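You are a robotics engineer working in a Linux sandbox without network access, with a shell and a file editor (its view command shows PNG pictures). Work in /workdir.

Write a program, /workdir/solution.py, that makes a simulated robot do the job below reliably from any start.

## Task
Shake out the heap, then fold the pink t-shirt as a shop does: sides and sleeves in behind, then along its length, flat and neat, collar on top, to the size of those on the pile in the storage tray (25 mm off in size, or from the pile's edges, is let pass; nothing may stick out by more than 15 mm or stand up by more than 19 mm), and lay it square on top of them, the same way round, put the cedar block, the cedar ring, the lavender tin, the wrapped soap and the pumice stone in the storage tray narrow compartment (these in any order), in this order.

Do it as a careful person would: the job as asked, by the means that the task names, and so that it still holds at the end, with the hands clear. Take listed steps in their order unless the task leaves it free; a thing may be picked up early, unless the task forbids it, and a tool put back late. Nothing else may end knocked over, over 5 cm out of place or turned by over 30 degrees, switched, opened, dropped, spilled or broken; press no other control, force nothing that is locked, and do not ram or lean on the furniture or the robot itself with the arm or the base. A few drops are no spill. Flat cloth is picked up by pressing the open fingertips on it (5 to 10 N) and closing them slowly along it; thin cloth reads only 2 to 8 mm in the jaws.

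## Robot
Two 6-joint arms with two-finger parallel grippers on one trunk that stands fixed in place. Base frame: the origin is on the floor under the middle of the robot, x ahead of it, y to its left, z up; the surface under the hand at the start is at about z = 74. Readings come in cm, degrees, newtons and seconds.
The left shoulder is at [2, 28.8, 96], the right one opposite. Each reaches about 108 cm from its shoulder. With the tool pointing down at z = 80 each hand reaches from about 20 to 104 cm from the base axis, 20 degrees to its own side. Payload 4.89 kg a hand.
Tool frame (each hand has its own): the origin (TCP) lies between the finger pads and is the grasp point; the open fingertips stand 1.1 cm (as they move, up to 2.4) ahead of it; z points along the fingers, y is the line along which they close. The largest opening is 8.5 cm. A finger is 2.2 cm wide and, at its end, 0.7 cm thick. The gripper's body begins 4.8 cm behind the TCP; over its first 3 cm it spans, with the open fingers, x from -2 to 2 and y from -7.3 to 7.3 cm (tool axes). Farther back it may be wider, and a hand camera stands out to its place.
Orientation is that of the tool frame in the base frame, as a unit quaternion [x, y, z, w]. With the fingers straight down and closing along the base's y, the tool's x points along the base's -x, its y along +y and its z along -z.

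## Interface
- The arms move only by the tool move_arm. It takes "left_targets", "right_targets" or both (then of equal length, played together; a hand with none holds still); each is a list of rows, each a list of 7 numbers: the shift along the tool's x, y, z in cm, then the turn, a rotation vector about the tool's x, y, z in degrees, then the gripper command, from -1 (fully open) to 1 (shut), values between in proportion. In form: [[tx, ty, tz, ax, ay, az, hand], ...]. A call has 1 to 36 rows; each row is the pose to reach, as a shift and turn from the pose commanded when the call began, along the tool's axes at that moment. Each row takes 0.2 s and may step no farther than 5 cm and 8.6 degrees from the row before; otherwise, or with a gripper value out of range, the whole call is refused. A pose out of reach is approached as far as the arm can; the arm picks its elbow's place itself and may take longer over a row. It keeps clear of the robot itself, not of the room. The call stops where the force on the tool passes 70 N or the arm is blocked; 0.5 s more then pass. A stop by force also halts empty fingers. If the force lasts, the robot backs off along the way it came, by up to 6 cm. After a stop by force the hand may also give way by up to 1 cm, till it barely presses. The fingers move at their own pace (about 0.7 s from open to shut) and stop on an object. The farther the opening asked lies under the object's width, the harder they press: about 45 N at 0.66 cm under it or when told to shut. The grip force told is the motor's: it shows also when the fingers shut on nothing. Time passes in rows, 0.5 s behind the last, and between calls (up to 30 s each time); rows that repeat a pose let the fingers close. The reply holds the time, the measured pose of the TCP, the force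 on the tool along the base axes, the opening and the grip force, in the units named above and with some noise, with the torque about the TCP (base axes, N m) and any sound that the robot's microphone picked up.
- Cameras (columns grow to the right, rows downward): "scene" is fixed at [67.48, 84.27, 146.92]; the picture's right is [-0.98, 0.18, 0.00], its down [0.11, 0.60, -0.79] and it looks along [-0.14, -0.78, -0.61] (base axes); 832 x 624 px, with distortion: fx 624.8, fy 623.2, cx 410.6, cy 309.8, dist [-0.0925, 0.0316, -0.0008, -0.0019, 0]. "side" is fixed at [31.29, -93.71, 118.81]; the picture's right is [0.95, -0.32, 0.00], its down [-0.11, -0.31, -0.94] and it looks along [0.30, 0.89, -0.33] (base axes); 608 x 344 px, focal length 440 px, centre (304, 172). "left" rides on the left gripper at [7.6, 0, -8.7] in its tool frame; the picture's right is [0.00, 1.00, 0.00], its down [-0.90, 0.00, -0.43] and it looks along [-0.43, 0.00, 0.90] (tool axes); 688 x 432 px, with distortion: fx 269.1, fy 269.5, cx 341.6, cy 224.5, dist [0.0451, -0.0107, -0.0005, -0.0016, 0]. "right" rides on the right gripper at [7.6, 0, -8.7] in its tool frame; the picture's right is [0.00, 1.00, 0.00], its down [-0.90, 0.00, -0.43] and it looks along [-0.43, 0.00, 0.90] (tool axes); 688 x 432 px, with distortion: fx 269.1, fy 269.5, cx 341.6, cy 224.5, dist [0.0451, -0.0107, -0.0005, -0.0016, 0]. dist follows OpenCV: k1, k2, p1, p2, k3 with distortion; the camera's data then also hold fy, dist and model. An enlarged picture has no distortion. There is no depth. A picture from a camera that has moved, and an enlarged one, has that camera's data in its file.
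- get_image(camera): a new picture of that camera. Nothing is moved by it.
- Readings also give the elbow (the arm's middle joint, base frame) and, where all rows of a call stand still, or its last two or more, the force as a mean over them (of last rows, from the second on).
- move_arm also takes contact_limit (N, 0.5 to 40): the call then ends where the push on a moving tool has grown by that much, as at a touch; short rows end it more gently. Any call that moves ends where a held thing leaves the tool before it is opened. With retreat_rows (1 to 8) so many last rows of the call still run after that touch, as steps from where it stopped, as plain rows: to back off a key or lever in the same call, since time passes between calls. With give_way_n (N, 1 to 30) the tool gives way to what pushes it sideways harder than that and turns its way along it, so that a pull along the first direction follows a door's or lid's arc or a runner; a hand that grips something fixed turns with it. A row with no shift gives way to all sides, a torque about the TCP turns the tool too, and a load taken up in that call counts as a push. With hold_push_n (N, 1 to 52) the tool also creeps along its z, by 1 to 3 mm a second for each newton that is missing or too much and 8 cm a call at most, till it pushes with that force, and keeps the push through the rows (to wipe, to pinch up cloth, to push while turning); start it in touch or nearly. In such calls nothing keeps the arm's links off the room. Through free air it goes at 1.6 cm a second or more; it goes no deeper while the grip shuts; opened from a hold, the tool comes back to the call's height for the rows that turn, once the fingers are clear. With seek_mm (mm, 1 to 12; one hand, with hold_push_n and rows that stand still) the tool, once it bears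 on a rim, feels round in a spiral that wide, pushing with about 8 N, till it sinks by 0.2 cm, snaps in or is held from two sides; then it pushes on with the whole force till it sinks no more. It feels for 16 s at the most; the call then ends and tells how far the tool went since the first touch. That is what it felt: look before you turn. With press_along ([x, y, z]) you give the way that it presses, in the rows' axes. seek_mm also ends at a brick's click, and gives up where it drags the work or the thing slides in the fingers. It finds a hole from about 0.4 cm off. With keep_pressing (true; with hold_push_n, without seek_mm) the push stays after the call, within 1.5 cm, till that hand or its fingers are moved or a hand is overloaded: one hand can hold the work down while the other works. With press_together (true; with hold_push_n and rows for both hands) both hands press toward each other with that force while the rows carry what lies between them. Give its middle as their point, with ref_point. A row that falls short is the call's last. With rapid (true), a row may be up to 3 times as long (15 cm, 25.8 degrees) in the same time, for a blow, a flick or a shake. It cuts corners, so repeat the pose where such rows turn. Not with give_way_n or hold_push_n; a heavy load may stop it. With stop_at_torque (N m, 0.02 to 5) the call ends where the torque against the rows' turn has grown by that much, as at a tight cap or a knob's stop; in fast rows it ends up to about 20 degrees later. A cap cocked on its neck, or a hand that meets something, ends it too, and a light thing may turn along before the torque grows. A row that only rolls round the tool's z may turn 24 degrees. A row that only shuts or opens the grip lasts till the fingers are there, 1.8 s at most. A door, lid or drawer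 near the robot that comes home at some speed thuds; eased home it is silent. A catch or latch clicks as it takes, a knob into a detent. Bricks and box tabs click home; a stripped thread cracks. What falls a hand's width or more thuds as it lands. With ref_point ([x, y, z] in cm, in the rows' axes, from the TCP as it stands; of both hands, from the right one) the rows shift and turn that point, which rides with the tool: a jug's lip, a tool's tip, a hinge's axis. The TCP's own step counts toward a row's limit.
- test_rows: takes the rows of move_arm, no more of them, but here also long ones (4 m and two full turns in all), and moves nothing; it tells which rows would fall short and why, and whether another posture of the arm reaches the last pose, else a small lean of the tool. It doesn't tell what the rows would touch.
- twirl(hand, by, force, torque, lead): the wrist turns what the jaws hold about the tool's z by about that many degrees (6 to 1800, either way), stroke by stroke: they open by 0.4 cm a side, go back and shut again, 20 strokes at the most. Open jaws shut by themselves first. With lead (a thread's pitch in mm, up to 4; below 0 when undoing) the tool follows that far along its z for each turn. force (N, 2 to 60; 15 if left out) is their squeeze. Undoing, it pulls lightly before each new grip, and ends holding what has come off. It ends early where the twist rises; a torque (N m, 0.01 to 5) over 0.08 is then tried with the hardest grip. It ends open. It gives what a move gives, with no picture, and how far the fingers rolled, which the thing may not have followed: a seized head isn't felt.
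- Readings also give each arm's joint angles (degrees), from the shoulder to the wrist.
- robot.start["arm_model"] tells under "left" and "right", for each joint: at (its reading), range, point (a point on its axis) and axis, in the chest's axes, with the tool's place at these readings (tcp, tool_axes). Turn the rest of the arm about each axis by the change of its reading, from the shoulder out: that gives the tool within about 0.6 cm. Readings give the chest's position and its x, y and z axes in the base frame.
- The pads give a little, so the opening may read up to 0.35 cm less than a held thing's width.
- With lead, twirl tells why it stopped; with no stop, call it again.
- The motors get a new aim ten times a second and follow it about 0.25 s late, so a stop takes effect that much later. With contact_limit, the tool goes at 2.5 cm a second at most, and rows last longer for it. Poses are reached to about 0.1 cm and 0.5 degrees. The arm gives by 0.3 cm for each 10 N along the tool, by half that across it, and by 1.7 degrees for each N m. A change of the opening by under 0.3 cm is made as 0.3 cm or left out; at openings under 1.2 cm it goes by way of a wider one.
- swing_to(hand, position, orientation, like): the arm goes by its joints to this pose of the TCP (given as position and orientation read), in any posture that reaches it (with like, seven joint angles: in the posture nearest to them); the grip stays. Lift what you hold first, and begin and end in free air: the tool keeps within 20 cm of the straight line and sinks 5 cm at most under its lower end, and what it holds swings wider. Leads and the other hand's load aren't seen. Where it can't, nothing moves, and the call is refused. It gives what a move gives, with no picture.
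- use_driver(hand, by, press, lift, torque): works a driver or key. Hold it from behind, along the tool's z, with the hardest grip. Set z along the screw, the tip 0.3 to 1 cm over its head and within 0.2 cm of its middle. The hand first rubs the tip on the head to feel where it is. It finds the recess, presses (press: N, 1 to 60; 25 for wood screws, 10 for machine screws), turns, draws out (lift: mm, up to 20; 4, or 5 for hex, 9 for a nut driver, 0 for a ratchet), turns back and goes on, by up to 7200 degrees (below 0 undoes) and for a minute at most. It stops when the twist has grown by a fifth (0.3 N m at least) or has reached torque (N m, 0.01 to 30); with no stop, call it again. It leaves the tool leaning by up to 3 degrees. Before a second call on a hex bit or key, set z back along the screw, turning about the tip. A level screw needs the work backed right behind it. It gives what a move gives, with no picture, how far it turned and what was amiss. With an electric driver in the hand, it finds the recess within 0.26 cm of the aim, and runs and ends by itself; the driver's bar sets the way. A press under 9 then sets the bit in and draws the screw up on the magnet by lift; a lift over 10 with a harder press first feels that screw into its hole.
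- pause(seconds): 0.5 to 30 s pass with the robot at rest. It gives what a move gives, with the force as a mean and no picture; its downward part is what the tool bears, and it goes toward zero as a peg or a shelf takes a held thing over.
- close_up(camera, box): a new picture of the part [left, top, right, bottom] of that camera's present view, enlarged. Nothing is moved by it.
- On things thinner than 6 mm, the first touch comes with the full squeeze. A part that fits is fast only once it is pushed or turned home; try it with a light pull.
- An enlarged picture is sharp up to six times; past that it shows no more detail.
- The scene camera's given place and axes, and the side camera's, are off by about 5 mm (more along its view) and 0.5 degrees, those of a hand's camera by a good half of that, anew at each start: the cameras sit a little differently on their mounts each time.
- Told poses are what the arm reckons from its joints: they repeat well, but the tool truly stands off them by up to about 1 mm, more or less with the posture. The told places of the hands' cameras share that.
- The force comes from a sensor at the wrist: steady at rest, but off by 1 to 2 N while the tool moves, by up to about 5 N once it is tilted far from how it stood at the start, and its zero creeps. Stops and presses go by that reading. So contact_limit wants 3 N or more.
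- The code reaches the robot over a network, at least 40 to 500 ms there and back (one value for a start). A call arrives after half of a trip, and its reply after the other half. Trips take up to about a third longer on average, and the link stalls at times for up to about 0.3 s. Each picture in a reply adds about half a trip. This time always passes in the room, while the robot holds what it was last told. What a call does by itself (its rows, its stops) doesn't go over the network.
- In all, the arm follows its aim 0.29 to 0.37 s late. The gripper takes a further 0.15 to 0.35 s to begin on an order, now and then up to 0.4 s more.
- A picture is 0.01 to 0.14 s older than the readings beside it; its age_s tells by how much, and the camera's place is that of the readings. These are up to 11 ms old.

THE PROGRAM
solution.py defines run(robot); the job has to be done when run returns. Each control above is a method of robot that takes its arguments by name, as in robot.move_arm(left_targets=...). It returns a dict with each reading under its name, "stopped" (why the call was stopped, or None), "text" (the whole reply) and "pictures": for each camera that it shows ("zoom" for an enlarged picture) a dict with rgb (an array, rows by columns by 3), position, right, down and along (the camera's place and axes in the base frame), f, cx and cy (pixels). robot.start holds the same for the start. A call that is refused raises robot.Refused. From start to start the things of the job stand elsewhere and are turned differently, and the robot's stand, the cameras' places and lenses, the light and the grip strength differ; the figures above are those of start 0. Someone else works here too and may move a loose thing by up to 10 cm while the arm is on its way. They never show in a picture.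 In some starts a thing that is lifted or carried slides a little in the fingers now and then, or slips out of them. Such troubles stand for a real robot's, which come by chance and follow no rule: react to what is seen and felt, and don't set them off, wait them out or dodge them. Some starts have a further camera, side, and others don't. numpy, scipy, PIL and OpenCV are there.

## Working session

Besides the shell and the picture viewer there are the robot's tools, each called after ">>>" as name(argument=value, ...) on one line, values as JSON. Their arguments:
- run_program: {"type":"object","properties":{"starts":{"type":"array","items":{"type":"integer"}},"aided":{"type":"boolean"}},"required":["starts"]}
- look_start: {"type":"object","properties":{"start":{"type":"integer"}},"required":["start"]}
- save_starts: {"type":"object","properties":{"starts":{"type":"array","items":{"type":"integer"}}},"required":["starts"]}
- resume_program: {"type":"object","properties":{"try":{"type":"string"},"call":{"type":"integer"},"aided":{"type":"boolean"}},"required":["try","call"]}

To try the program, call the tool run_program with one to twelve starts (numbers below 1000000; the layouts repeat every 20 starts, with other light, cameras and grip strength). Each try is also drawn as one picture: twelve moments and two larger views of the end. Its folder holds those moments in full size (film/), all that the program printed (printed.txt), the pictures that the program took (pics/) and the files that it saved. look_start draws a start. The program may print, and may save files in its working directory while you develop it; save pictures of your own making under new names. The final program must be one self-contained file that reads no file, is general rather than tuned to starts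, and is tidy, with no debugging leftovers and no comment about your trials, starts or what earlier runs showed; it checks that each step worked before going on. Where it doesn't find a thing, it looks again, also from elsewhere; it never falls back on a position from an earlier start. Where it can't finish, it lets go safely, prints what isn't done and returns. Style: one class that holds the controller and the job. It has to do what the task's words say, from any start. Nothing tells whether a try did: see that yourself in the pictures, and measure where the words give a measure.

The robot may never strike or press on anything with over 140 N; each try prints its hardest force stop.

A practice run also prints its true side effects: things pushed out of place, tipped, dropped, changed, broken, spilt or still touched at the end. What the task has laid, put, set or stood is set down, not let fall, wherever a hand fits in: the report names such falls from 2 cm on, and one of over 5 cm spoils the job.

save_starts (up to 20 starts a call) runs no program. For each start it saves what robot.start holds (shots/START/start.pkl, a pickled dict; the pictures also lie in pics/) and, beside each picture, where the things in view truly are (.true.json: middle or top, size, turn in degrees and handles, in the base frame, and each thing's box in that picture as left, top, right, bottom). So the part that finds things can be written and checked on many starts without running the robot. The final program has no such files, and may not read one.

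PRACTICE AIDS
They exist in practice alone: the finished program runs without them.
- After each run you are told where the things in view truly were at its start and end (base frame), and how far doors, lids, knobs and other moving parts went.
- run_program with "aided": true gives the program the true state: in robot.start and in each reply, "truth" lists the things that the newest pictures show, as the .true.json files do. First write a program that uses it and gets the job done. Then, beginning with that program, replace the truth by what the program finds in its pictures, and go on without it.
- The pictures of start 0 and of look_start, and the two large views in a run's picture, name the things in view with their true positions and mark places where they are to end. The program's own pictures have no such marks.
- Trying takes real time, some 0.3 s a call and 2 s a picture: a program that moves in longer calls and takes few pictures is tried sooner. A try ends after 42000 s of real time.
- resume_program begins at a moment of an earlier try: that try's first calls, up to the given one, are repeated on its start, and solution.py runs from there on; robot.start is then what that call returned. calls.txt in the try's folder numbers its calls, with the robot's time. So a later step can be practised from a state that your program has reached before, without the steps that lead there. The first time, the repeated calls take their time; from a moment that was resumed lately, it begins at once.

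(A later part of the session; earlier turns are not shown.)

```bash
cd /workdir; sed -n 420,800p dev/main.py
```

```text
            return False
        beside_tray = over_table & (points[..., 1] > self.pile[1] + 38)
        pale = self.patches(self.coloured(self.tones(pictures, points, TUB_RIM), "pale") & beside_tray, smooth=15)
        if pale and pale[0].sum() * 0.25 > 0.5 * np.prod(TUB_SIZE):
            self.tub = np.array([*points[pale[0]].mean(0), 90.0])
        return True

    def top_shirt(self, picture, points, z):
        """The mask of the uppermost shirt in the tray, without the pink shadows round it."""
        tones = self.tones([picture], points, z)
        inner = self.within(self.pile, (20, 16), points) & self.coloured(tones, "pink")
        if not inner.any():
            return None
        red, _, light = np.median(tones[inner], 0)
        same = (tones[..., 2] > light - 0.6) & self.coloured(tones, "pinkish")
        same &= (tones[..., 0] > 0.65 * red) | ((tones[..., 2] > light) & (tones[..., 0] > 0.35 * red))
        return next((patch for patch in self.patches(same) if patch[inner].mean() > 0.8), None)

    def find_tray(self):
        """Measure the pile and the tray from above."""
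        for height in (56, 62, 50):
            self.travel(right=self.camera_over("right", self.pile[:2] + [0, 2], height, back=9.5))
            picture = self.photo("right")
            points = self.grid(self.pile[0] + np.array([-36, 36]), self.pile[1] + np.array([-32, 40]), 0.2)
            top = self.top_shirt(picture, points, PILE_TOP - 1)
            if top is None:
                continue
            self.pile, self.pile_size = self.measure_fold(self.pile, points[top])
            tones = self.tones([picture], points, TRAY_RIM)
            guess = np.array([*self.to_world(self.pile, (0, 4.3)), self.pile[2]])
            not_wood = self.coloured(tones, "pale") | self.within(guess, TRAY_SIZE, points, -3.5)
            rim = self.outline(self.corners(TRAY_SIZE))
            tray, misses = self.fit(self.patches(not_wood, smooth=1)[0], points, rim, guess, 4, 4)
            if np.mean(np.abs(misses) < 0.8) > 0.5 and abs(picture["position"][:2] - self.pile[:2]).max() < 6:
                self.tray = tray
                return
        raise RuntimeError("the storage tray is not found")

    def find_tub(self):
        for height in (50, 58, 44):
            self.travel(left=self.camera_over("left", (min(self.tub[0] - 6, 70.0), self.tub[1]), height, 0.0, back=5))
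            if self.read_tub(self.photo("left")):
                return
        raise RuntimeError("the clothes tub is not found")

    def read_tub(self, picture):
        """Fit the outline that the tub's rim and foot make together, where it stands out against the table."""
        eye = picture["position"]
        shrink = (eye[2] - TUB_RIM) / (eye[2] - TABLE)

        def on_table(spots, margin):
            x, y = np.moveaxis(eye[:2] + (spots - eye[:2]) / shrink, -1, 0)
            seen = self.project(picture, spots, TUB_RIM)[2]
            return seen & (x < self.far - margin) & (y < self.left_edge - margin) & (y > self.tray_edge + 2 + margin)

        points = self.grid(self.tub[0] + np.array([-34, 34]), self.tub[1] + np.array([-34, 34]))
        pale = self.coloured(self.tones([picture], points, TUB_RIM), "pale") & on_table(points, -1.0)
        for patch in self.patches(pale, smooth=15)[:1]:
            fits = []
            for yaw in range(0, 180, 30):
                tub = np.array([*points[patch].mean(0), yaw])
                for shift, turn in ((6, 16), (1.5, 4)):
                    rim = self.to_world(tub, self.corners(TUB_SIZE))
                    both = self.to_local(tub, np.vstack([rim, eye[:2] + (rim - eye[:2]) * shrink]))
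                    hull = cv2.convexHull(both.astype("f4"))[:, 0]
                    marks = self.outline([*hull, hull[0]])
                    marks = marks[on_table(self.to_world(tub, marks[:, :2]), 0.5)]
                    if len(marks) == 0:
                        return False
                    tub, misses = self.fit(patch, points, marks, tub, shift, turn)
                fits.append((np.sum(np.abs(misses) < 0.7) - np.sum(np.abs(misses) > 0.7), *tub))
            self.tub = np.array(max(fits)[1:])
            return max(fits)[0] > 25
        return False

    def move_tub(self, goal):
        """Carry the tub to a place by the middle of a long side of its rim, just clear of the table."""
        rim = (TUB_SIZE[0] / 2 - 0.2, 0.0)
        for _ in range(4):
            self.find_tub()
            if np.linalg.norm(self.tub[:2] - goal[:2]) < 2.0 and abs(self.wrap(self.tub[2] - goal[2], 180)) < 6:
                return
            start = np.array([*self.tub[:2], self.wrap(self.tub[2], 180, 125)])
            end = np.array([*goal[:2], self.wrap(goal[2], 180, 125)])
            inner, outer = sorted((start, end), key=lambda place: place[0])
            round_heap = np.array([max(inner[0], outer[0] - 8), inner[1], outer[2]])

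            def at(place, z):
                return self.pose("left", self.to_world(place, rim), z, place[2] - 90, level=True)

            grasp = TUB_RIM - 5.0
            self.move({"left": at(start, TUB_RIM + 6), "open": {"left": 5.0}, "pace": SWIFT}, {"left": at(start, TUB_RIM + 1)})
            try:
                self.move({"left": at(start, grasp)}, contact_limit=12)
                self.move({"open": {"left": SHUT}})
                self.holding.add("left")
                self.move({"left": at(start, grasp + 2.5), "pace": 1.0},
                          *({"left": at(place, grasp + 2.5), "pace": 2.5} for place in (round_heap, end)),
                          {"left": at(end, grasp + 0.1), "pace": 0.6})
                self.tub = end
            except RuntimeError as trouble:
                print("moving the tub:", trouble)
            self.holding.clear()
            self.move({"open": {"left": 5.0}}, {"left": self.raised("left", 14), "pace": 3.0}, may_stop=True)
        raise RuntimeError("the clothes tub could not be moved")

    def clear_tub(self):
        """Stand the tub along the far edge of the table, out of the way of the shirt and its sleeves."""
        if self.tub is not None:
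            self.find_tub()
            self.tub_home = self.tub.copy()
            self.move_tub(np.array([self.far - TUB_SIZE[0] / 2 - 0.5, self.middle - 14, 180.0]))

    # ---------------------------------------------------------------- handling cloth

    def cloth_in(self, pictures, z=TABLE + 0.4):
        """The shirt's mask over the free table, and the grid that it lies on."""
        points = self.grid((self.near - 8, self.far), (self.tray_edge - 14, self.left_edge + 8))
        tones = self.tones(pictures, points, z)
        free = (points[..., 0] > self.near + 0.5) & (points[..., 1] < self.left_edge - 0.5)
        free &= ~self.within(self.tray, TRAY_SIZE, points, 2.0)
        if self.tub is not None:
            free &= ~self.within(self.tub, TUB_SIZE, points, 7.0)
        pink = self.coloured(tones, "pink") & ~self.within(self.pile, self.pile_size, points, 4.0)
        for patch in self.patches(pink | (self.coloured(tones, "pinkish") & free), smooth=5):
            if pink[patch].mean() > 0.3 and patch.sum() > 500:
                return patch, points
        return None, points

    def view_cloth(self):
        """Look down on the free table with both hands; gives the shirt's mask, its grid and the pictures."""
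        for x, height in ((self.near + 30, 54), (self.near + 22, 60), (self.near + 40, 50)):
            self.travel(**{hand: self.camera_over(hand, (x, self.middle + 27 * SIDE[hand]), height) for hand in SIDE})
            pictures = {hand: self.photo(hand) for hand in SIDE}
            mask, points = self.cloth_in(pictures.values())
            if mask is not None:
                return mask, points, pictures
        raise RuntimeError("the shirt is not found on the table")

    def inset(self, mask, points, spot, margin=2.2):
        """The point nearest to spot that lies well on the cloth, with room for a hand."""
        good = cv2.distanceTransform(mask.astype("u1"), cv2.DIST_L2, 5) * 0.25 > margin
        good &= (points[..., 0] > self.near + 3) & (points[..., 1] < self.left_edge - 2)
        good &= ~self.within(self.tray, TRAY_SIZE, points, 4.0)
        if self.tub is not None:
            good &= ~self.within(self.tub, TUB_SIZE, points, 6.5)
        if not good.any():
            raise RuntimeError("there is no room to pinch the shirt")
        return points[good][np.linalg.norm(points[good] - spot, axis=1).argmin()]

    def touch(self, hand, xy, yaw, z=TABLE):
        return self.pose(hand, xy, z, yaw, level=True)

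    def pinch(self, poses, opening, thickness=0.1, shut=None):
        """Press the open fingertips on the cloth and shut them along it, until each hand has this much of it.

        With shut, the hands go on to those poses while the fingers close."""
        def above(height, where=poses):
            return {hand: self.pose(hand, where[hand][:2], where[hand][2] + height, where[hand][3], where[hand][4:],
                                    level=True) for hand in hands}

        def gape(width):
            return {"open": dict.fromkeys(hands, width)}

        hands = list(poses)
        self.move({**above(11), **gape(opening), "pace": SWIFT}, above(2.5),
                  {**above(0.5 - self.drawn_in(opening)), "pace": 1.0})
        for wider in (max(opening, 7.0), 8.0, None):
            self.move({"rows": 3}, {**above(0.6, shut or poses), **gape(1.3), "rows": 10}, gape(SHUT), hold_push_n=9)
            self.holding |= {hand for hand in hands if self.width(hand) >= 0.1}
            hands = [hand for hand in hands if self.width(hand) < thickness]
            if not hands or not wider:
                break
            self.holding -= set(hands)
            self.move({**gape(3.0), **above(1.0, shut or poses)}, {**above(3.5, shut or poses), **gape(wider)},
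                      above(3.0), {**above(0.5 - self.drawn_in(wider)), "pace": 1.0})
        if not self.holding.issuperset(hands):
            raise RuntimeError("the fingers did not catch the cloth")

    def pinch_line(self, ends):
        """Pinch both layers at two spots, across the line between them; gives spots and yaws by hand."""
        spots = dict(zip(("right", "left"), sorted(ends, key=lambda spot: spot[1])))
        yaw = self.bearing(spots["left"] - spots["right"])
        yaws = {"left": yaw - 180, "right": yaw}
        self.pinch({hand: self.touch(hand, spots[hand], yaws[hand]) for hand in SIDE}, 6.0, 0.28)
        return spots, yaws

    def pinch_edge(self, at, opening, thickness):
        """Hold the cloth down with one finger of each hand, and sweep its edge up against that with the other.

        at(depth, lean) gives the poses so far inside the edge, leaning inward. Gives how deep the grip is."""
        tilt = np.degrees(thickness / opening)
        self.pinch(at(opening / 2 - 0.7, 0.8 * tilt), opening, thickness, at(opening - 1.2, 2 * tilt))
        return opening - 0.7

    def release(self, hands, opening=4.0):
        """Open the fingers and draw them back off the cloth."""
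        self.holding -= set(hands)
        back = {hand: self.shifted(self.now(hand), -5 * self.axes(self.now(hand))[:, 2]) for hand in hands}
        legs = [{hand: self.pose(hand, pose[:2], max(pose[2], least), pose[3], pose[4:] * (1, lean))
                 for hand, pose in back.items()} for least, lean in ((TABLE, 0.6), (TABLE + 18, 0.0))]
        self.move({"open": dict.fromkeys(hands, opening)}, {**legs[0], "pace": 2.5}, legs[1])

    def let_go(self):
        """After a trouble: set down what is still held, over the free table, and lift the hands."""
        held = [hand for hand in self.holding if self.width(hand) >= 0.1]
        self.holding.clear()
        legs = [{hand: self.raised(hand, max(0.0, TABLE + 25 - self.now(hand)[2])) for hand in SIDE}]
        if held:
            spots = {hand: (self.near + 28, self.middle + 16 * SIDE[hand] * (len(held) - 1)) for hand in held}
            legs.append({hand: self.pose(hand, spots[hand], TABLE + 60) if hand in held else self.rest(hand)
                         for hand in SIDE})
            legs.append({hand: self.pose(hand, spots[hand], TABLE + 12) for hand in held})
        self.move(*legs, may_stop=True)
        if held:
            self.release(held, OPEN)

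    def shake(self, poses):
        """Legs that shake what hangs from these poses."""
        low = {hand: self.shifted(pose, (0, 0, -9)) for hand, pose in poses.items()}
        return [{**pose, "pace": 10.0} for pose in (low, poses, low, poses)] + [{"rows": 2}]

    @staticmethod
    def tip_of(cloth, remoteness):
        """The spot to pinch just inside the most remote tip of the cloth, and the way that this tip points."""
        tip = cloth[remoteness > remoteness.max() - 0.4].mean(0)
        way = tip - cloth[np.linalg.norm(cloth - tip, axis=1) < 7].mean(0)
        way /= max(np.linalg.norm(way), 1e-6)
        return tip - 2.8 * way, way

    # ---------------------------------------------------------------- shaking out

    def grab_heap(self, centre):
        """Take the top fold of the heap; gives the hand that has it."""
        hand = "right" if centre[1] < 28 else "left"
        pictures = []
        for side in (-4.5, 4.5):
            self.travel(**{hand: self.camera_over(hand, centre + [side, 3 * SIDE[hand]], 48, back=9.5),
                           OTHER[hand]: self.rest(OTHER[hand])})
            pictures.append(self.photo(hand))
        top, height = self.heap_top(pictures, centre)
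        if height < TABLE + 5.5:
            self.pinch({hand: self.touch(hand, top, INWARD[hand], max(TABLE, height - 1.5))}, 6.0)
            return hand
        self.move({hand: self.pose(hand, top, height + 4), "open": {hand: 5.0}, "pace": SWIFT},
                  {hand: self.pose(hand, top, height - 4.5), "pace": 3.0}, {"open": {hand: SHUT}})
        self.holding.add(hand)
        return hand

    def grab_tip(self, mask, points, remoteness, hand=None):
        """Take the most remote tip of a shirt that lies spread; gives the hand that has it."""
        spot, way = self.tip_of(points[mask], remoteness)
        spot = self.inset(mask, points, spot, 1.2)
        hand = hand or ("left" if spot[1] > self.middle - 10 else "right")
        self.travel(**{OTHER[hand]: self.rest(OTHER[hand])})
        self.pinch({hand: self.touch(hand, spot, self.yaw_along(hand, way))}, 6.0)
        return hand

    def yaw_along(self, hand, way):
        return INWARD[hand] + np.clip(self.wrap(self.bearing(way) - INWARD[hand], 180), -50, 50)

    def heap_top(self, pictures, centre):
        points = self.grid(centre[0] + np.array([-14, 14]), centre[1] + np.array([-14, 14]))
        heights, scores = self.relief(pictures, points, np.arange(TABLE, TABLE + 20, 0.5), 6)
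        sure = (scores > 0.6) & ~self.within(self.pile, self.pile_size, points, 2.0)
        cloth = np.all([self.coloured(self.tones([picture], points, heights), "pinkish") for picture in pictures], 0)
        if self.tub is not None:
            cloth &= ~self.within(self.tub, TUB_SIZE, points, 2.0)
        heights = cv2.medianBlur((4 * (heights - TABLE) * (sure & cloth)).astype("u1"), 15) / 4
        merit = cv2.GaussianBlur(heights + 3.0 * cloth, (0, 0), 8)
        best = np.unravel_index(merit.argmax(), merit.shape)
        if not cloth[best]:
            raise RuntimeError("the top of the heap is not found")
        return points[best], TABLE + heights[best]

    def take_lowest(self, hand, first=False):
        """Let the shirt hang from a hand, trail its lowest tip out on the table, and pinch that with the other.

        The first time it is shaken, and it hangs shorter, as it is held by its middle."""
        other, side = OTHER[hand], SIDE[hand]
        x, y = max(self.near + 24, 46), self.middle - 4 if hand == "left" else min(self.middle + 8, 22.0)
        height, trail = (66, 38 * side) if first else (80, 46 * side)
        high = {hand: self.pose(hand, (x, y), TABLE + height)}
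        self.holding.discard(other)
        self.move({"open": {other: OPEN}, hand: self.raised(hand, 3), "rows": 2},
                  {hand: self.raised(hand, 22), other: self.rest(other), "pace": 6.0},
                  {**high, "pace": 7.0}, *(self.shake(high) if first else [{"rows": 3}]))
        self.move({hand: self.pose(hand, (x, y + 0.48 * trail), TABLE + 0.6 * height), "pace": 6.0},
                  {hand: self.pose(hand, (x, y + trail), TABLE + 16, lean=(0, -20 * side)),
                   other: self.camera_over(other, (x, y - 6 * side), 48), "pace": 6.0}, {})
        mask, points = self.cloth_in([self.photo(other)])
        if mask is None:
            raise RuntimeError("the shirt's lowest tip is not found")
        cloth, held = points[mask], self.now(hand)[:2]
        cloth = cloth[(held[1] - cloth[:, 1]) * side > 3]
        if len(cloth) < 100:
            raise RuntimeError("the shirt did not trail out on the table")
        spot, way = self.tip_of(cloth, np.linalg.norm(cloth - held, axis=1))
        self.pinch({other: self.touch(other, self.inset(mask, points, spot, 1.2), self.yaw_along(other, way))}, 6.0)
        return other

    def both_at(self, x, ys, height, lean=0.0):
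        return {hand: self.pose(hand, (x, ys[hand]), TABLE + height, lean=(lean, 0.0)) for hand in SIDE}

    def stretch(self, most):
        """Draw the hands apart until the cloth between them is taut; gives how far apart to carry it."""
        self.move({**{hand: self.shifted(self.now(hand), (0, most / 2 * SIDE[hand], 0)) for hand in SIDE},
                   "pace": 0.5}, contact_limit=3.5, may_stop=True)
        return self.now("left")[1] - self.now("right")[1] - 1.0

    def lay_diagonal(self):
        """Hold the shirt out between a hem corner and the opposite sleeve, and lay it down away from the robot."""
        start, end = max(self.near - 1, 21), self.near + 48
        ys = {hand: self.middle + 30 * SIDE[hand] for hand in SIDE}
        self.move({hand: self.raised(hand, 10) for hand in SIDE}, {**self.both_at(start + 12, ys, 52), "pace": 6.0})
        span = min(self.stretch(16), self.left_edge - self.tray_edge - 7)
        ys = {hand: self.middle + 1 + span / 2 * SIDE[hand] for hand in SIDE}
        high = self.both_at(start + 12, ys, 58)
        self.move(high, *self.shake(high), self.both_at(start, ys, 48), self.both_at(start + 3, ys, 40),
                  self.both_at(end - 6, ys, 6), {**self.both_at(end, ys, 1.5), "pace": 3.0})
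        self.release(SIDE)

    def hang(self, hem, shoulder, x, height):
        """Lift the shirt by a spot on its hem and one on a shoulder, to hang at x; gives each hand's y."""
        spots, yaws = self.pinch_line([hem, shoulder])
        raised = {hand: self.pose(hand, spots[hand], TABLE + 22, yaws[hand]) for hand in SIDE}
        self.move({**raised, "pace": 6.0},
                  {**self.both_at(x, self.lane(hem, shoulder, np.linalg.norm(hem - shoulder)), height), "pace": 6.0})

    def lane(self, hem, shoulder, span):
        """Each hand's y that brings the shirt to lie midway between the tray and the table's edge."""
        hem_hand = "left" if hem[1] > shoulder[1] else "right"
        middle = self.middle + 0.5 * SIDE[hem_hand] + 0.5
        return {hand: middle + span / 2 * SIDE[hand] for hand in SIDE}

    def lay_flat(self, hem, shoulder):
        """Let the shirt hang from one side, and lay it down toward the robot."""
        end = max(self.near + 5, 26)
        self.hang(hem, shoulder, end + 50, 68)
        ys = self.lane(hem, shoulder, self.stretch(6))
        self.move(self.both_at(end + 57, ys, 64), {"rows": 2}, self.both_at(end + 52, ys, 47),
                  self.both_at(end + 29, ys, 26), self.both_at(end + 6, ys, 6),
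                  {**self.both_at(end, ys, 1.5), "pace": 3.0})
        self.release(SIDE)

    def fit_part(self, mask, points, line, side, anchor, guess, shift, turn):
        """Fit a part of the shirt's outline, mirrored where side is -1, whose point anchor lies near guess.

        Gives the place of the shirt as this part tells it (the middle of its hem), and the mean miss."""
        line = (np.array(line) - anchor) * (1, side)
        place, misses = self.fit(mask, points, self.outline(line[::side]), np.array(guess), shift, turn)
        place[:2] = self.to_world(place, np.multiply(anchor, (-1, -side)))
        return place, np.minimum(np.abs(misses), 3).mean()

    def match_diagonal(self, mask, points):
        """If the shirt lies folded on its diagonal: its free hem corner, shoulder and sleeve tip."""
        cloth, matches = points[mask], []
        for side in (1, -1):
            guess = (np.percentile(cloth[:, 0], 1), cloth[:, 1].mean(), 138.0 * side)
            place, miss = self.fit_part(mask, points, COLLAR + SLEEVE, side, SHOULDER, guess, 18, 28)
            hem, _ = self.tip_of(cloth, -side * cloth[:, 1])
            astray = np.linalg.norm(hem - self.to_world(place, np.multiply(HEM_CORNER, (1, side))))
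            marks = self.to_world(place, np.multiply([np.subtract(SHOULDER, (2.0, 1.0)), SLEEVE[2]], (1, side)))
            matches.append((miss + 0.06 * max(astray - 8, 0), hem, *marks))
        miss, *spots = min(matches, key=lambda match: match[0])
        return spots if miss < 0.8 and mask.sum() / 16 > 1600 else None

    def fit_corner(self, mask, points, far):
        """Fit the far corner of the hem."""
        cloth = points[mask]
        guess = (*cloth[np.argmax(cloth @ [0.6, far])], -90.0 * far)
        return self.fit_part(mask, points, CORNER, far, HEM_CORNER, guess, 9, 20)

    def fit_collar(self, mask, points, nape, yaw, across):
        """Fit the collar, with the shoulders to this distance from the centre line."""
        half = COLLAR + [(self.shoulder_line(across), across)]
        top = [(along, -out) for along, out in half[:0:-1]] + half
        return self.fit_part(mask, points, top, 1, NAPE, (*nape, yaw), 7.5, 16)

    @staticmethod
    def shoulder_line(across):
```

```bash
cd /workdir; sed -n 800,1143p dev/main.py
```

```text
    def shoulder_line(across):
        return np.interp(across, (COLLAR[-1][1], SHOULDER[1]), (COLLAR[-1][0], SHOULDER[0]))

    def match_flat(self, mask, points):
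        """If the shirt lies spread out along y: its place as the far hem corner tells it, and as the collar does."""
        matches = []
        for far in (1, -1):
            by_hem, more = self.fit_corner(mask, points, far)
            by_collar, miss = self.fit_collar(mask, points, self.to_world(by_hem, NAPE), by_hem[2], 17.0)
            matches.append((miss + more, by_hem, by_collar))
        miss, by_hem, by_collar = min(matches, key=lambda match: match[0])
        if miss > 1.2 or mask.sum() / 16 < 2500:
            return None
        return by_hem, by_collar

    def far_line(self, mask, points, by_hem, by_collar, across):
        """The spots on the hem and on the shoulder at this distance from the centre line, on the far side."""
        far = -np.sign(by_collar[2])
        top = self.shoulder_line(across)
        spots = self.to_world(by_hem, (2.6, far * across)), self.to_world(by_collar, (top - 2.6, far * across))
        return [self.inset(mask, points, spot) for spot in spots]

    def front_is_up(self, place, pictures):
        """Whether the deep front neckline shows."""
        return self.neckline(place, pictures) > 0.025

    def neckline(self, place, pictures):
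        hand = "left" if place[2] > 0 else "right"
        corners = self.to_world(place, [(along, across) for along in (46, 70) for across in (-14, 14)])
        picture = self.enlarged(hand, pictures[hand], corners, TABLE)
        polar = self.grid((5.5, 12.0), (-5.6, 5.6), 0.1)
        arcs = polar[..., :1] * np.moveaxis(self.heading(180 + 10 * polar[..., 1]), 0, -1)
        scores = []
        for centre in self.grid((64.5, 67.6), (-1.5, 1.6), 0.75).reshape(-1, 2):
            light = self.tones([picture], self.to_world(place, arcs + centre), TABLE + 0.4)[..., 2]
            sectors = cv2.resize(np.nan_to_num(light), (4, len(light)), interpolation=cv2.INTER_AREA)
            dips = np.minimum(sectors[:-14], sectors[14:]) - sectors[7:-7]
            dips = cv2.dilate(dips, np.ones((7, 1), "u1")).min(1)
            scores.append(dips[:22].max() + dips[24:].max())
        return max(scores)

    def shake_out(self):
        """Bring the shirt to lie flat and face up, its hem toward the tray; gives the ends of its far fold line."""
        for _ in range(10):
            mask, points, pictures = self.view_cloth()
            cloth, flat = points[mask], self.match_flat(mask, points)
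            if flat and flat[1][2] > 0:
                if self.front_is_up(flat[1], pictures):
                    return self.far_line(mask, points, *flat, (self.size[1] + LOOP) / 2)
                self.lay_flat(*self.far_line(mask, points, *flat, 20.5))
                continue
            hem, shoulder, sleeve = self.match_diagonal(mask, points) or [None] * 3
            if hem is None and mask.sum() / 16 < 800:
                hand = self.take_lowest(self.take_lowest(self.grab_heap(cloth.mean(0)), first=True))
            elif hem is None:
                hand = self.take_lowest(self.grab_tip(mask, points, np.linalg.norm(cloth - cloth.mean(0), axis=1)))
            elif hem[1] > shoulder[1]:  # the wrong way round: from a sleeve in the left hand, the right gets the hem
                hand = self.grab_tip(mask, points, -np.linalg.norm(cloth - sleeve, axis=1), "left")
            else:
                self.lay_flat(self.inset(mask, points, hem, 1.2), self.inset(mask, points, shoulder))
                continue
            self.take_lowest(hand)
            self.lay_diagonal()
        raise RuntimeError("the shirt does not come to lie flat")

    # ---------------------------------------------------------------- folding

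    def fold_first_side(self, hem, shoulder):
        """Let the shirt hang from its far fold line, and lay it down toward the robot: face down, the flap on top."""
        end = self.near + 9.5
        self.hang(hem, shoulder, end + 46, 56)
        span = np.linalg.norm(hem - shoulder)
        ys, slack = self.lane(hem, shoulder, span + 3.2), self.lane(hem, shoulder, span)
        self.move({**self.both_at(end + 50, ys, 53), "pace": 2.5}, {"rows": 2})
        self.move({**self.both_at(end + 45, ys, 47), "pace": 3.0}, self.both_at(end + 38, ys, 35),
                  self.both_at(end + 8, ys, 7.5, 20), {**self.both_at(end + 3, ys, 3, 20), "pace": 2.0},
                  {**self.both_at(end, ys, 1.2, 20), "pace": GENTLE}, self.both_at(end, slack, 1.2, 20))
        self.release(SIDE, 3.0)

    def fold_second_side(self, place, mask, points):
        """Carry the far hem corner and the far sleeve over onto the back, to leave a strip as wide as the pile."""
        far = int(-np.sign(place[2]))
        stations, edges = self.long_edges(place, points[mask])
        slope, offset = np.polyfit(stations, edges[-far], 1)
        if np.abs(edges[-far] - offset - slope * stations).max() > 2:
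            raise RuntimeError("the first side did not fold in cleanly")
        fold = np.array([*self.to_world(place, (0, offset + far * self.size[1])), place[2] + np.degrees(slope)])
        out = self.heading(fold[2] + 90 * far)
        by_hem, miss = self.fit_corner(mask, points, far)
        tip = self.to_world(by_hem, np.multiply(SLEEVE[2], (1, far)))
        by_sleeve, more = self.fit_part(mask, points, SLEEVE, far, SLEEVE[2], (*tip, by_hem[2]), 6, 16)
        if max(miss, more) > 1.0:
            raise RuntimeError("the second side does not lie flat")
        rims = self.to_world(by_hem, (2.4, far * HEM_CORNER[1])), self.to_world(by_sleeve, (52.0, far * 33.8))
        rims = dict(zip(("right", "left"), sorted(rims, key=lambda spot: spot[1])))
        yaws = {hand: INWARD[hand] + self.bearing(out) for hand in SIDE}
        depth = self.pinch_edge(lambda inside, lean: {
            hand: self.pose(hand, rims[hand] - out * inside, TABLE + 0.1, yaws[hand], -out * lean, level=True)
            for hand in SIDE}, 4.6, 0.28)

        def at(part, rise, lean, pull=0.7):
            """Poses at this part of each hand's own way from the fold line, and this part of it in height."""
            poses = {}
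            for hand, rim in rims.items():
                flap = (rim - fold[:2]) @ out - depth
                spot = rim - out * (depth + flap * (1 - part) + LOOP * min(part, 0)) + (0, pull * SIDE[hand])
                poses[hand] = self.pose(hand, spot, TABLE + 1.5 + flap * rise, yaws[hand], out * lean)
            return poses

        self.move({**at(0.7, 0.4, 0), "pace": 2.5}, {**at(0.0, 0.7, 15), "pace": 2.5},
                  {**at(-0.7, 0.3, 30), "pace": 2.5}, {**at(-1.0, 0.0, 35), "pace": GENTLE}, at(-1.0, 0.0, 35, 0.0))
        self.release(SIDE, 3.0)

    def abreast(self, place, along, half, z, lean=0.0, level=False):
        """Poses side by side, this far along from a place, with the jaws along it and the fingers leaning that way."""
        centre, across = self.to_world(place, (along, 0)), self.heading(place[2] - 90)
        x, y = centre + across * half
        aside = np.clip(0.9 * (-y - 20) + 1.5 * (38 - x) + 0.25 * max(lean * across[1] * -1, 0), 0, 28)
        apart = {"left": (-aside - 12 * across[0], -aside / 3), "right": (0, 0)}  # keeps the arms off each other
        return {hand: self.pose(hand, centre + across * half * SIDE[hand], z, place[2] - 90,
                                lean * self.heading(place[2]) + apart[hand], level) for hand in SIDE}

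    def end_of(self, place, cloth, end):
        """The place of the middle of a folded shirt's hem (end -1) or shoulder line (1), and half a grip's span."""
        local = self.to_local(place, cloth) * (end, 1)
        across = local[np.abs(local[:, 0].max() - 9 - local[:, 0]) < 1.5, 1]
        middle, half = (across.min() + across.max()) / 2, np.ptp(across) / 2 - 3.2
        edge = local[np.abs(np.abs(local[:, 1] - middle) - half) < 0.5, 0].max()
        return np.array([*self.to_world(place, (end * edge, middle)), place[2]]), half

    def measure_folded(self, guess, length):
        """Look at the folded shirt; gives its place, its size, its mask and its grid."""
        mask, points, _ = self.view_cloth()
        place, size = self.measure_fold(guess, points[mask])
        _, edges = self.long_edges(place, points[mask])
        if np.abs(edges[1] - edges[-1] - self.size[1]).max() > 6 or abs(size[0] - length) > 6:
            raise RuntimeError("the shirt did not fold to the pile's size")
        return place, size, mask, points

    def fold_hem(self, strip, size, mask, points):
        """Draw the strip to where both hands reach its collar end, and carry its hem over onto the shoulders."""
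        hem, half = self.end_of(strip, points[mask], -1)
        top, _ = self.end_of(strip, points[mask], 1)
        top[:2] = self.to_world(top, (size[0] / 2 - self.to_local(strip, top)[0], 0))
        nape = self.to_world(top, (NAPE[0] - COLLAR[2][0], 0))
        before = self.to_world(self.fit_collar(mask, points, nape, strip[2], 12.0)[0], NAPE)
        depth = self.pinch_edge(lambda inside, lean: self.abreast(hem, inside, half, TABLE + 0.2, lean, True), 5.0, 0.45)
        flap = size[0] - self.size[0] - depth
        drag = max(top[1] - max(self.near + 9.0, self.tray_edge + self.size[0] + 3.5), 0.0)
        crease = np.array([*self.to_world(hem, (depth + flap - drag, 0)), strip[2]])
        half += 0.4
        self.move({**self.abreast(crease, drag - flap + 2.5, half, TABLE + 9), "pace": 2.5},
                  {**self.abreast(crease, 2.5 - flap, half, TABLE + 9), "pace": 3.0},
                  {**self.abreast(crease, -0.6 * flap, half, TABLE + 0.7 * flap), "pace": 3.0},
                  {**self.abreast(crease, -0.1 * flap, half, TABLE + 0.85 * flap), "pace": 3.0},
                  {**self.abreast(crease, 0.35 * flap, half, TABLE + 0.65 * flap), "pace": 3.0}, {"rows": 2})
        mask, points = self.cloth_in([self.photo("right")])
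        after = before - drag * self.heading(strip[2])
        if mask is not None:
            collar, miss = self.fit_collar(mask, points, after, strip[2], 12.0)
            after = self.to_world(collar, NAPE) if miss < 0.45 else after
        top[:2] += after - before
        end = flap - self.size[0] - 1.5 * LOOP
        lean = np.interp(top[1] - self.near, (9, 14), (-25, -15))
        self.move({**self.abreast(top, end - 7, half, TABLE + 8, lean + 5), "pace": 3.0},
                  {**self.abreast(top, end - 2, half, TABLE + 3.5, lean), "pace": 2.0},
                  {**self.abreast(top, end, half, TABLE + 2.0, lean), "pace": GENTLE})
        self.release(SIDE, 3.0)

    def lay_on_pile(self, bundle, size, mask, points):
        """Pick the folded shirt up by its shoulders and hem, and lay it on the pile face up, its fold first."""
        edge, half = self.end_of(bundle, points[mask], 1)
        self.travel(**self.abreast(edge, -5, half, TABLE + 18))
        depth = self.pinch_edge(lambda inside, lean: self.abreast(edge, -inside, half, TABLE + 0.4, -lean, True), 8.0, 0.8)
        hang = self.to_local(bundle, edge)[0] - depth + size[0] / 2
        start = np.array([*self.to_world(edge, (-depth - 0.8 * hang, 0)), edge[2]])
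        end = np.array([*self.to_world(self.pile, (-size[0] / 2, 0)), self.wrap(self.pile[2] + 180, 360, edge[2])])
        high, half = PILE_TOP + hang + 4, half + 0.3
        legs = [{**self.abreast(start, 0.6 * hang, half, TABLE + 0.4 * hang), "pace": 2.5},
                {**self.abreast(start, 0, half, high), "pace": 3.5}]
        for part in np.sin(np.linspace(0, np.pi / 2, 19)[1:]) ** 2:
            legs.append({**self.abreast(start + (end - start) * part, 0, half, high), "pace": 2 * SWIFT})
        self.move(*legs, {"rows": 3})
        legs = [{**self.abreast(end, 0, half, PILE_TOP + hang + 1), "pace": 2.0}]
        for part in np.linspace(0, 1, 15)[1:]:
            z = PILE_TOP + hang + 1 - (hang - 1) * part
            legs.append(self.abreast(end, -hang * part, half, z, 25 * part))
        self.move(*legs)
        self.let_down(end, size[0], half)

    def let_down(self, end, length, half):
        self.release(SIDE, 4.0)
        self.smooth_collar(end, length, half)

    def smooth_collar(self, end, length, half, height=1.6, lean=-30):
        """Stroke along both shoulders with shut fingers, to roll out what the grip has curled back."""
        self.move({**self.abreast(end, 15 - length, half, PILE_TOP + 8, lean), "open": dict.fromkeys(SIDE, SHUT)},
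                  {**self.abreast(end, 14 - length, half, PILE_TOP + height, lean), "pace": 2.0},
                  {**self.abreast(end, -length - 1, half, PILE_TOP + height, lean), "pace": GENTLE},
                  self.abreast(end, -length - 1, half, PILE_TOP + 12, lean))

    def leave_pile(self):
        self.move({"left": self.pose("left", (48, self.middle - 20), TABLE + 25, self.now("left")[3]), "pace": SWIFT},
                  {"left": self.rest("left"), "pace": SWIFT})

    def fold(self, hem, shoulder):
        """Fold the flat shirt, sides first; gives its place, its size, its mask and its grid."""
        place = np.array([self.near + 21, self.middle, 90.0 * np.sign(shoulder[1] - hem[1])])
        self.fold_first_side(hem, shoulder)
        self.fold_second_side(place, *self.view_cloth()[:2])
        self.fold_hem(*self.measure_folded(place, COLLAR[2][0] + 1))
        return self.measure_folded(place, self.size[0])

    def do_shirt(self):
        for _ in range(3):
            try:
                folded = self.fold(*self.shake_out())
                self.find_tray()
                self.lay_on_pile(*folded)
                self.leave_pile()
                return True
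            except RuntimeError as trouble:
                print("folding the shirt:", trouble)
                self.let_go()
        return False

    # ---------------------------------------------------------------- the small things

    @property
    def compartment(self):
        return np.array([*self.to_world(self.tray, (0, COMPARTMENT_OFFSET)), self.tray[2]])

    def spot_thing(self, name, picture, centre, reach):
        """The place of a thing within reach of centre, its yaw along its length, and the level that it stands on."""
        look, length, width, height = THINGS[name]
        cell = 0.12
        points = self.grid(centre[0] + np.array([-reach, reach]), centre[1] + np.array([-reach, reach]), cell)
        tones = self.tones([picture], points, BOARD_TOP + height)
        likeness = self.likeness(tones, look) * (points[..., 0] > self.near + 1) * (points[..., 0] < self.far)
        window = self.grid((-40, 41), (-40, 41), 1) * cell

        def match(yaw):
            local = np.abs(self.to_local(np.array([0, 0, yaw]), window))
            beyond = (local - (length / 2, width / 2)).max(-1)
            if length == width:
                beyond = np.linalg.norm(local, axis=-1) - length / 2
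            top = np.clip(0.5 - beyond / cell, 0, 1) * (beyond > -RING_WALL if "ring" in name else 1)
            rest = np.clip(0.5 - (beyond - 0.8) / cell, 0, 1) - top
            scores = cv2.filter2D(likeness, -1, top / top.sum() - rest / rest.sum(), borderType=cv2.BORDER_CONSTANT)
            return scores.max(), *points[np.unravel_index(scores.argmax(), scores.shape)], yaw

        best = match(0.0)
        if length != width:
            best = max(map(match, max(map(match, range(0, 180, 12)))[3] + np.arange(-7.5, 8, 1.5)))
        if best[0] < 0.55:
            return None
        place = np.array(best[1:])
        around = self.within(place, (length, width), points, 1.5) & ~self.within(place, (length, width), points, 0.5)
        return place, BOARD_TOP if self.coloured(tones, "slate")[around].mean() > 0.3 else TABLE

    def look_at_thing(self, name, centre, height):
        self.travel(right=self.camera_over("right", centre, height, back=9.5))
        return self.spot_thing(name, self.photo("right"), centre, height - 15)

    def find_thing(self, name):
        """Search for a thing from above, then look at it closely."""
        beyond = self.to_world(self.tray, (TRAY_SIZE[0] / 2 + 10, 0))
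        for centre in (beyond + [0, 4], beyond + [0, 22], beyond - [0, 16], self.compartment[:2], self.tray[:2]):
            seen = self.look_at_thing(name, centre, 38)
            seen = seen and self.look_at_thing(name, seen[0][:2], 24)
            if seen:
                return seen
        raise RuntimeError(f"the {name} is not found")

    def stowed(self, place):
        return self.within(self.compartment, COMPARTMENT_SIZE, place[:2], -1.2)

    def carry_thing(self, name, place, foot, slot, by_sides):
        """Take a thing by its ends or its sides, and set it down lengthwise in the compartment."""
        _, length, width, _ = THINGS[name]
        span, lengthwise = width if by_sides else length, self.compartment[2] + (0 if by_sides else 90)
        yaw = lengthwise if length == width else self.wrap(place[2] + (0 if by_sides else 90), 180, 45)
        depth = 0.5 - self.drawn_in(span)

        def at(xy, height, angle=lengthwise):
            return {"right": self.pose("right", xy, height + depth, angle, level=True)}

        self.move({**at(place, foot + 5, yaw), "open": {"right": span + 1.8}, "pace": SWIFT}, {})
        self.move({**at(place, foot, yaw), "pace": 0.5}, contact_limit=8)
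        self.move({"open": {"right": span - 0.45}}, {"rows": 2})
        if self.width("right") < span - 0.41 or self.readings["right_grip_force"] < 5:
            raise RuntimeError("the fingers did not get hold of it")
        clear = TRAY_RIM + 1.8
        entry = self.to_world(self.compartment, (COMPARTMENT_SIZE[0] / 2 + 7, 0))
        goal = self.to_world(self.compartment, (slot, 0))
        self.move({**at(place, clear, yaw), "pace": GENTLE}, {**at(entry, clear), "pace": 3.5},
                  {**at(goal, clear), "pace": 3.5}, {})
        if self.readings["right_grip_force"] < 5:
            raise RuntimeError("it has slipped out of the fingers")
        self.move({**at(goal, TRAY_FLOOR + 1.0), "pace": 0.5}, {**at(goal, TRAY_FLOOR - 0.1), "pace": 0.15},
                  contact_limit=5, may_stop=True)
        self.move({"open": {"right": span + 0.7}}, {**at(goal, clear + 3), "pace": GENTLE})

    def stow(self, name, slot, by_sides=False):
        """One try at putting a thing in its slot; tells whether it is then seen in the compartment."""
        try:
            place, foot = self.find_thing(name)
            if self.stowed(place):
                return True
            self.carry_thing(name, place, foot, slot, by_sides)
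            seen = self.look_at_thing(name, self.to_world(self.compartment, (slot, 0)), 26)
            return bool(seen) and self.stowed(seen[0])
        except RuntimeError as trouble:
            print(f"putting the {name} away:", trouble)
            self.move({"open": {"right": min(self.opening["right"] + 1.0, OPEN)}},
                      {"right": self.raised("right", 8), "pace": GENTLE}, may_stop=True)
            return False

    def do_things(self):
        """Give each thing a slot of its own in the compartment; gives the things that are not in it."""
        self.find_tray()
        lengths = np.array([thing[1] for thing in THINGS.values()])
        gap = (COMPARTMENT_SIZE[0] - lengths.sum()) / (len(THINGS) + 1)
        slots = dict(zip(THINGS, np.cumsum(lengths + gap) - lengths / 2 - COMPARTMENT_SIZE[0] / 2))
        missing = list(THINGS)
        for by_sides in (False, False, True, False, True):
            missing = [name for name in missing if not self.stow(name, slots[name], by_sides)]
        return missing

    # ---------------------------------------------------------------- the job

    def run(self):
        self.survey()
        self.clear_tub()
        self.do_shirt()
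        self.do_things()
        self.travel(right=self.rest("right"))
        if self.tub_home is not None:
            self.move_tub(self.tub_home)
        self.travel(left=self.rest("left"))


def run(robot):
    ShirtJob(robot).run()
```

```bash
cd /workdir; cat dev/wrap.py; cat dev/x6.py; cat dev/views.py; cat dev/vis.py; cat dev/lg.sh; cat dev/ed.py
```

```text
# ======================================================================= development only
import time, json, traceback, builtins
_log = open("log.txt", "w")
_T0 = time.time()


def print(*a):
    builtins.print(*a, file=_log, flush=True)


def fmt(v):
        if "rgb" in v:
            return "pic"
        return "{" + " ".join(f"{k}:{fmt(x)}" for k, x in v.items() if k not in ("rgb", "tones")) [:200] + "}"
    if isinstance(v, (list, tuple)):
        return "(" + " ".join(map(fmt, v)) + ")"
    if isinstance(v, np.ndarray):
        return "[" + " ".join(f"{x:.1f}" for x in v.ravel()) + "]" if v.size < 10 and v.dtype.kind in 'fi' else f"<{v.shape}>"
    if isinstance(v, (float, np.floating)):
        return f"{v:.3f}" if abs(v) < 0.3 else f"{v:.1f}"
    return str(v)


STARTS = np.array([[54.5, 13.38, 108.55], [61.09, 15.64, 110.04], [55.78, 5.69, 103.56], [57.25, 19.49, 106.69], [62.82, 15.59, 102.21], [54.45, 13.5, 106.48], [52.14, 20.66, 108.48], [55.82, 4.96, 106.48], [55.04, 10.57, 108.28], [55.0, 11.04, 104.44], [53.74, 16.17, 108.2], [55.04, 10.64, 108.45], [55.9, 4.27, 102.39], [55.35, 8.63, 102.94], [54.61, 12.3, 102.64], [56.49, 21.81, 109.39], [63.46, 25.85, 111.45], [55.75, 5.6, 106.07], [59.71, 21.68, 111.01], [56.08, 0.16, 107.53]])


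class Dev(ShirtJob):
    def __init__(self, robot):
        super().__init__(robot)
        self.layout = int(np.linalg.norm(STARTS - robot.start["left_position"], axis=1).argmin())
        self.mock = robot.start.get("mock")
        self.calls = 0
        self.T = None

    def send(self, tracks, options):
        super().send(tracks, options)
        self.calls += 1
        L = self.readings
        print(f"   {time.time()-_T0:.0f}s c{L['clock']:.1f} #{self.robot.n if self.mock else self.calls} n{len(next(iter(tracks.values())))} {fmt(options) if options else ''} {(L['stopped'] or '')[:70]}",
              *[f"| {h[0]} {fmt(self.now(h))} e{np.linalg.norm(self.now(h)[:3]-tracks[h][-1][:3]):.1f} F{fmt(np.array(L[h+'_wrist_force']))} w{L[h+'_gripper_width']} g{L[h+'_grip_force']:.0f}" for h in tracks],
              [l for l in L.get("text", "").split("\n") if "ound" in l] or "")
        self.note(L)

    def note(self, L):
        for t in L.get("truth") or []:
            if t["name"] == "pink t-shirt" and t != self.T:
                self.T = t
                print("        T", fmt([np.array(p) for p in t["own_corners"] + [t["neck"]]]), {k: v for k, v in t.items() if k not in ("own_corners", "neck", "name", "box", "corners")})

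    def photo(self, hand):
        L = self.robot.get_image(camera=hand)
        self.calls += 1
        self.note(L)
        self.things = {t["name"]: t for t in L.get("truth") or []}
        print(f"   photo #{self.calls} {hand}")
        return dict(self.develop(L["pictures"][hand]), shut=hand in self.holding)

    def enlarged(self, *a):
        self.calls += 1
        return super().enlarged(*a)

    def snap(self, *cams):
        for c in cams:
            if not self.mock:
                try:
                    self.note(self.robot.get_image(camera=c))
                    self.calls += 1
                    if c in SIDE:
                        print(f"   photo #{self.calls} snap")
                except Exception:
                    pass

    def mock_flat(self, s=-1):
        c = self.robot.c
        c.x = np.c_[max(self.near + 5, 26) + 21 + s * -c.uv[:, 0], self.middle + s * (c.uv[:, 1] - 33), 74.3 + 0 * c.uv[:, 0]]
        c.v[:] = 0

    def check(self, name):
        pass

    def front_is_up(self, *a):
        return True if self.mock else super().front_is_up(*a)


def traced(name):
    inner = getattr(Dev, name)
    static = isinstance(ShirtJob.__dict__.get(name), staticmethod)

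    def outer(self, *a, **k):
        if name != "fit_part":
            print(f"> {name}", fmt(a), fmt(k) if k else "")
        self.check(name)
        out = inner(*a, **k) if static else inner(self, *a, **k)
        if out is not None:
            print(f"< {name}", fmt(out), fmt(self.tub) if name == "read_tub" else "")
        if name.startswith("match_"):
            print("   area", a[0].sum() / 16)
        return out
    setattr(Dev, name, outer)


for _n in """survey find_tray find_tub read_tub move_tub view_cloth pinch release let_go grab_heap heap_top take_lowest stretch lay_diagonal lay_flat
 match_diagonal match_flat neckline grab_tip smooth_collar hang fold_first_side fold_second_side fit_part end_of measure_folded fold_hem measure_fold lay_on_pile spot_thing carry_thing stow""".split():
    if hasattr(Dev, _n):
        traced(_n)


def run(robot):
    job = Job(robot)
    try:
        job.run()
    except Exception as e:
        print(traceback.format_exc())
        builtins.print("EXC", repr(e)[:150])
    builtins.print(f"layout {job.layout} clock {job.readings['clock']:.0f} real {time.time()-_T0:.0f}")



class Enough(Exception):
    pass


class Job(Dev):
    filming = False
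    flips = 0

    def check(self, name):
        if not self.mock and name in ("take_lowest", "lay_flat") and time.time() - _T0 > (6600 if name == "take_lowest" else 8000):
            raise Enough(name)

    def lay_diagonal(self):
        super().lay_diagonal()
        if self.mock:
            self.mock_flat(1)

    def lay_flat(self, *a):
        super().lay_flat(*a)
        if self.mock:
            self.mock_flat(1)

    def front_is_up(self, *a):
        self.flips += 1
        return self.flips > 1 if self.mock else ShirtJob.front_is_up(self, *a)

    def move(self, *legs, **k):
        out = super().move(*legs, **k)
        if self.holding and self.filming:
            self.snap("scene")
        return out

    def view_cloth(self):
        out = super().view_cloth()
        self.snap("scene")
        return out

    def measure_folded(self, guess, length):
        mask, points, _ = self.view_cloth()
        place, size = self.measure_fold(guess, points[mask])
        _, edges = self.long_edges(place, points[mask])
        print("   widths", np.round(edges[1] - edges[-1], 1)[::2])
        if abs(size[0] - length) > 6 and not self.mock:
            raise RuntimeError("length")
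        return place, size, mask, points

    def look(self, end):
        self.snap("left", "right", "scene", "side")

    def let_down(self, end, length, half):
        kind = {1: 0, 15: 1, 2: 2, 19: 3, 16: 0, 9: 1}.get(self.layout, self.layout % 4)
        print("   variant", kind)
        if kind == 1:
            self.holding.clear()
            self.move({**self.abreast(end, 9.5 - length, half, PILE_TOP + 2.0, -10), "open": dict.fromkeys(SIDE, 6.0), "rows": 4},
                      {**self.abreast(end, 9.5 - length, half, PILE_TOP + 1.0, -15), "pace": 0.5},
                      {**self.abreast(end, -length - 3, half, PILE_TOP + 1.0, -15), "pace": GENTLE},
                      self.abreast(end, -length - 3, half, PILE_TOP + 12, -15))
        else:
            self.release(SIDE, 4.0)
            self.look(end)
            self.smooth_collar(end, length, half - (2 if kind == 3 else 0), {0: 1.7, 2: 2.3, 3: 1.5}[kind])
        self.look(end)
        self.smooth_collar(end, length, half + 0.7, 1.3, -10)
        self.look(end)

    def stereo(self, xy, size, z):
        for dy in (-5, 5):
            self.travel(right=self.camera_over("right", xy[:2] + [0, dy], 52, back=9.5))
            self.enlarged("right", self.photo("right"), self.to_world(xy, self.corners(size)), z)

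    def run(self):
        self.survey()
        print(self.near, self.far, self.left_edge, fmt(self.pile), fmt(self.pile_size), fmt(self.tray))
        self.clear_tub()
        self.filming = True
        builtins.print("shirt", self.do_shirt())
        self.filming = False
        self.stereo(self.pile, (44, 36), PILE_TOP + 2)
        self.snap("scene", "side")
        if not self.mock:
            builtins.print("missing", self.do_things())
        self.travel(right=self.rest("right"))
        self.move_tub(self.tub_home)
        self.travel(left=self.rest("left"))
"""python3 dev/views.py RUNDIR [out] : all view_cloth pairs as orthos with truth marks."""
import sys,re,glob; sys.path.insert(0,'/workdir/dev')
from vis import *
def photos(d):
    L=open(d+'/log.txt').read().split('\n')
    P=[p for p in sorted(glob.glob(d+'/pics/*.png')) if '/000_' not in p and ('left' in p or 'right' in p)]
    n=-1; ctx=''; T=None; out=[]
    for l in L:
        if l.startswith('        T'):
            T=np.array([[float(v) for v in g.split()] for g in re.findall(r'\[([-\d. ]+)\]',l)[:5]])
        if l.startswith('> '): ctx=l.split()[1]
        if l.startswith('   photo'):
            n+=1
            if n<len(P): out.append((ctx,P[n],T,l.split()[1]))
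    return out
def pair(a,b,x,y,res,z=74.4):
    A,B=load(a),load(b); ia,ib=ortho(A,z,x,y,res),ortho(B,z,x,y,res)
    mid=(A['position'][1]+B['position'][1])/2
    c=int((y[1]-mid)/res); im=ib.copy(); im[:,:c]=ia[:,:c]; return im
def marks(im,T,x,y,res):
    if T is not None:
        for p,n in zip(T,'HHSSN'):
            q=(int((y[1]-p[1])/res),int((x[1]-p[0])/res)); cv2.circle(im,q,3,(0,0,255),-1); cv2.putText(im,n,(q[0]+3,q[1]),0,.5,(0,0,255),2)
    return im
def views(d,res=.22):
    P=photos(d); ims=[]
    for k in range(len(P)-1):
        if P[k][0]=='view_cloth' and 'left' in P[k][1] and P[k+1][0]=='view_cloth':
            m=(load(P[k][1])['position']+load(P[k+1][1])['position'])/2
            x=(m[0]-36,m[0]+42); y=(m[1]-46,m[1]+46)
            ims.append(label(marks(grid(pair(P[k][1],P[k+1][1],x,y,res),x,y,res),P[k+1][2],x,y,res),'    '+d.split('/')[-1][4:]+P[k][3]))
    return ims
if __name__=='__main__':
    ims=[]
    for a in sys.argv[1:]:
        d,*sel=a.split(':'); v=views(d)
        ims+= [v[int(i)] for i in sel[0].split(',')] if sel else v
    save('/workdir/dev/o.png',tile(ims,min(4,len(ims))))
import json, numpy as np, cv2
def load(p):
    p=p.replace('.png','')
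    d=json.load(open(p+'.json')); d={k:(np.array(v,float) if isinstance(v,list) else v) for k,v in d.items()}
    d['rgb']=cv2.imread(p+'.png')[:,:,::-1].copy(); return d
def project(c,P):
    D=np.asarray(P,float)-c['position']; z=D@c['along']; zz=np.where(z>1e-3,z,1e-3); x=D@c['right']/zz; y=D@c['down']/zz
    ok=(z>1)&(x*x+y*y<2.6)
    if 'dist' in c and c['dist'] is not None:
        k1,k2,p1,p2,k3=c['dist']; r=x*x+y*y; s=1+r*(k1+r*(k2+r*k3))
        x,y=x*s+2*p1*x*y+p2*(r+2*x*x),y*s+p1*(r+2*y*y)+2*p2*x*y
    u=c['cx']+c['f']*x; v=c['cy']+c.get('fy',c['f'])*y
    return np.where(ok,u,-1e4),np.where(ok,v,-1e4)
def ortho(c,z=74,x=(10,115),y=(-105,75),res=.2):
    xs=np.arange(x[1],x[0],-res); ys=np.arange(y[1],y[0],-res)
    X,Y=np.meshgrid(xs,ys,indexing='ij'); u,v=project(c,np.stack([X,Y,np.full_like(X,z)],-1))
    return cv2.remap(c['rgb'],u.astype('f4'),v.astype('f4'),cv2.INTER_LINEAR)
def grid(im,x=(10,115),y=(-105,75),res=.2,step=10):
    im=im.copy()
    for a in range(int(np.ceil(x[0]/step))*step,int(x[1]),step):
        r=int((x[1]-a)/res); cv2.putText(im,str(a),(0,r),0,.4,(255,255,0),1)
        for b in range(int(np.ceil(y[0]/step))*step,int(y[1]),step):
            cv2.drawMarker(im,(int((y[1]-b)/res),r),(0,255,255),0,5)
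    for b in range(int(np.ceil(y[0]/step))*step,int(y[1]),step): cv2.putText(im,str(b),(int((y[1]-b)/res)-8,10),0,.4,(255,255,0),1)
    return im
def save(p,im): cv2.imwrite(p,np.ascontiguousarray(im[:,:,::-1]))
def tile(ims,cols,w=None):
    if w: ims=[cv2.resize(i,(w,int(i.shape[0]*w/i.shape[1])),interpolation=cv2.INTER_AREA) for i in ims]
    H=max(i.shape[0] for i in ims); W=max(i.shape[1] for i in ims); rows=-(-len(ims)//cols)
    o=np.zeros((rows*H,cols*W,3),'u1')
    for k,i in enumerate(ims): o[k//cols*H:k//cols*H+i.shape[0],k%cols*W:k%cols*W+i.shape[1]]=i
    return o
def label(im,t):
    im=np.ascontiguousarray(im).copy(); cv2.putText(im,str(t),(5,25),0,.8,(0,0,0),4); cv2.putText(im,str(t),(5,25),0,.8,(0,255,0),2); return im
#!/bin/bash
# lg.sh RUNDIR [from-pattern]: compact log
awk -v p="${2:-.}" 'f||$0~p{f=1;print}' $1/log.txt | grep -v "photo #\|^< view_cloth\|^> view_cloth\|File \|~~\|\^\^" | awk '/^        T/{t=$0;next}{if(t)print t;t="";print}END{if(t)print t}' | sed -E "s/ +/ /g; s/\{'centre': [^]]*\], //; s/'//g; s/ e0\.[0-4]//g" | cut -c1-230
def edit(path):
    class E:
        def __init__(e): e.s=open(path).read()
        def between(e,a,b,new):
            i=e.s.index(a); j=e.s.index(b,i); e.s=e.s[:i]+new+e.s[j:]
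        def rep(e,a,b):
            assert e.s.count(a)==1,(e.s.count(a),a); e.s=e.s.replace(a,b)
        def save(e): open(path,'w').write(e.s)
    return E()
```

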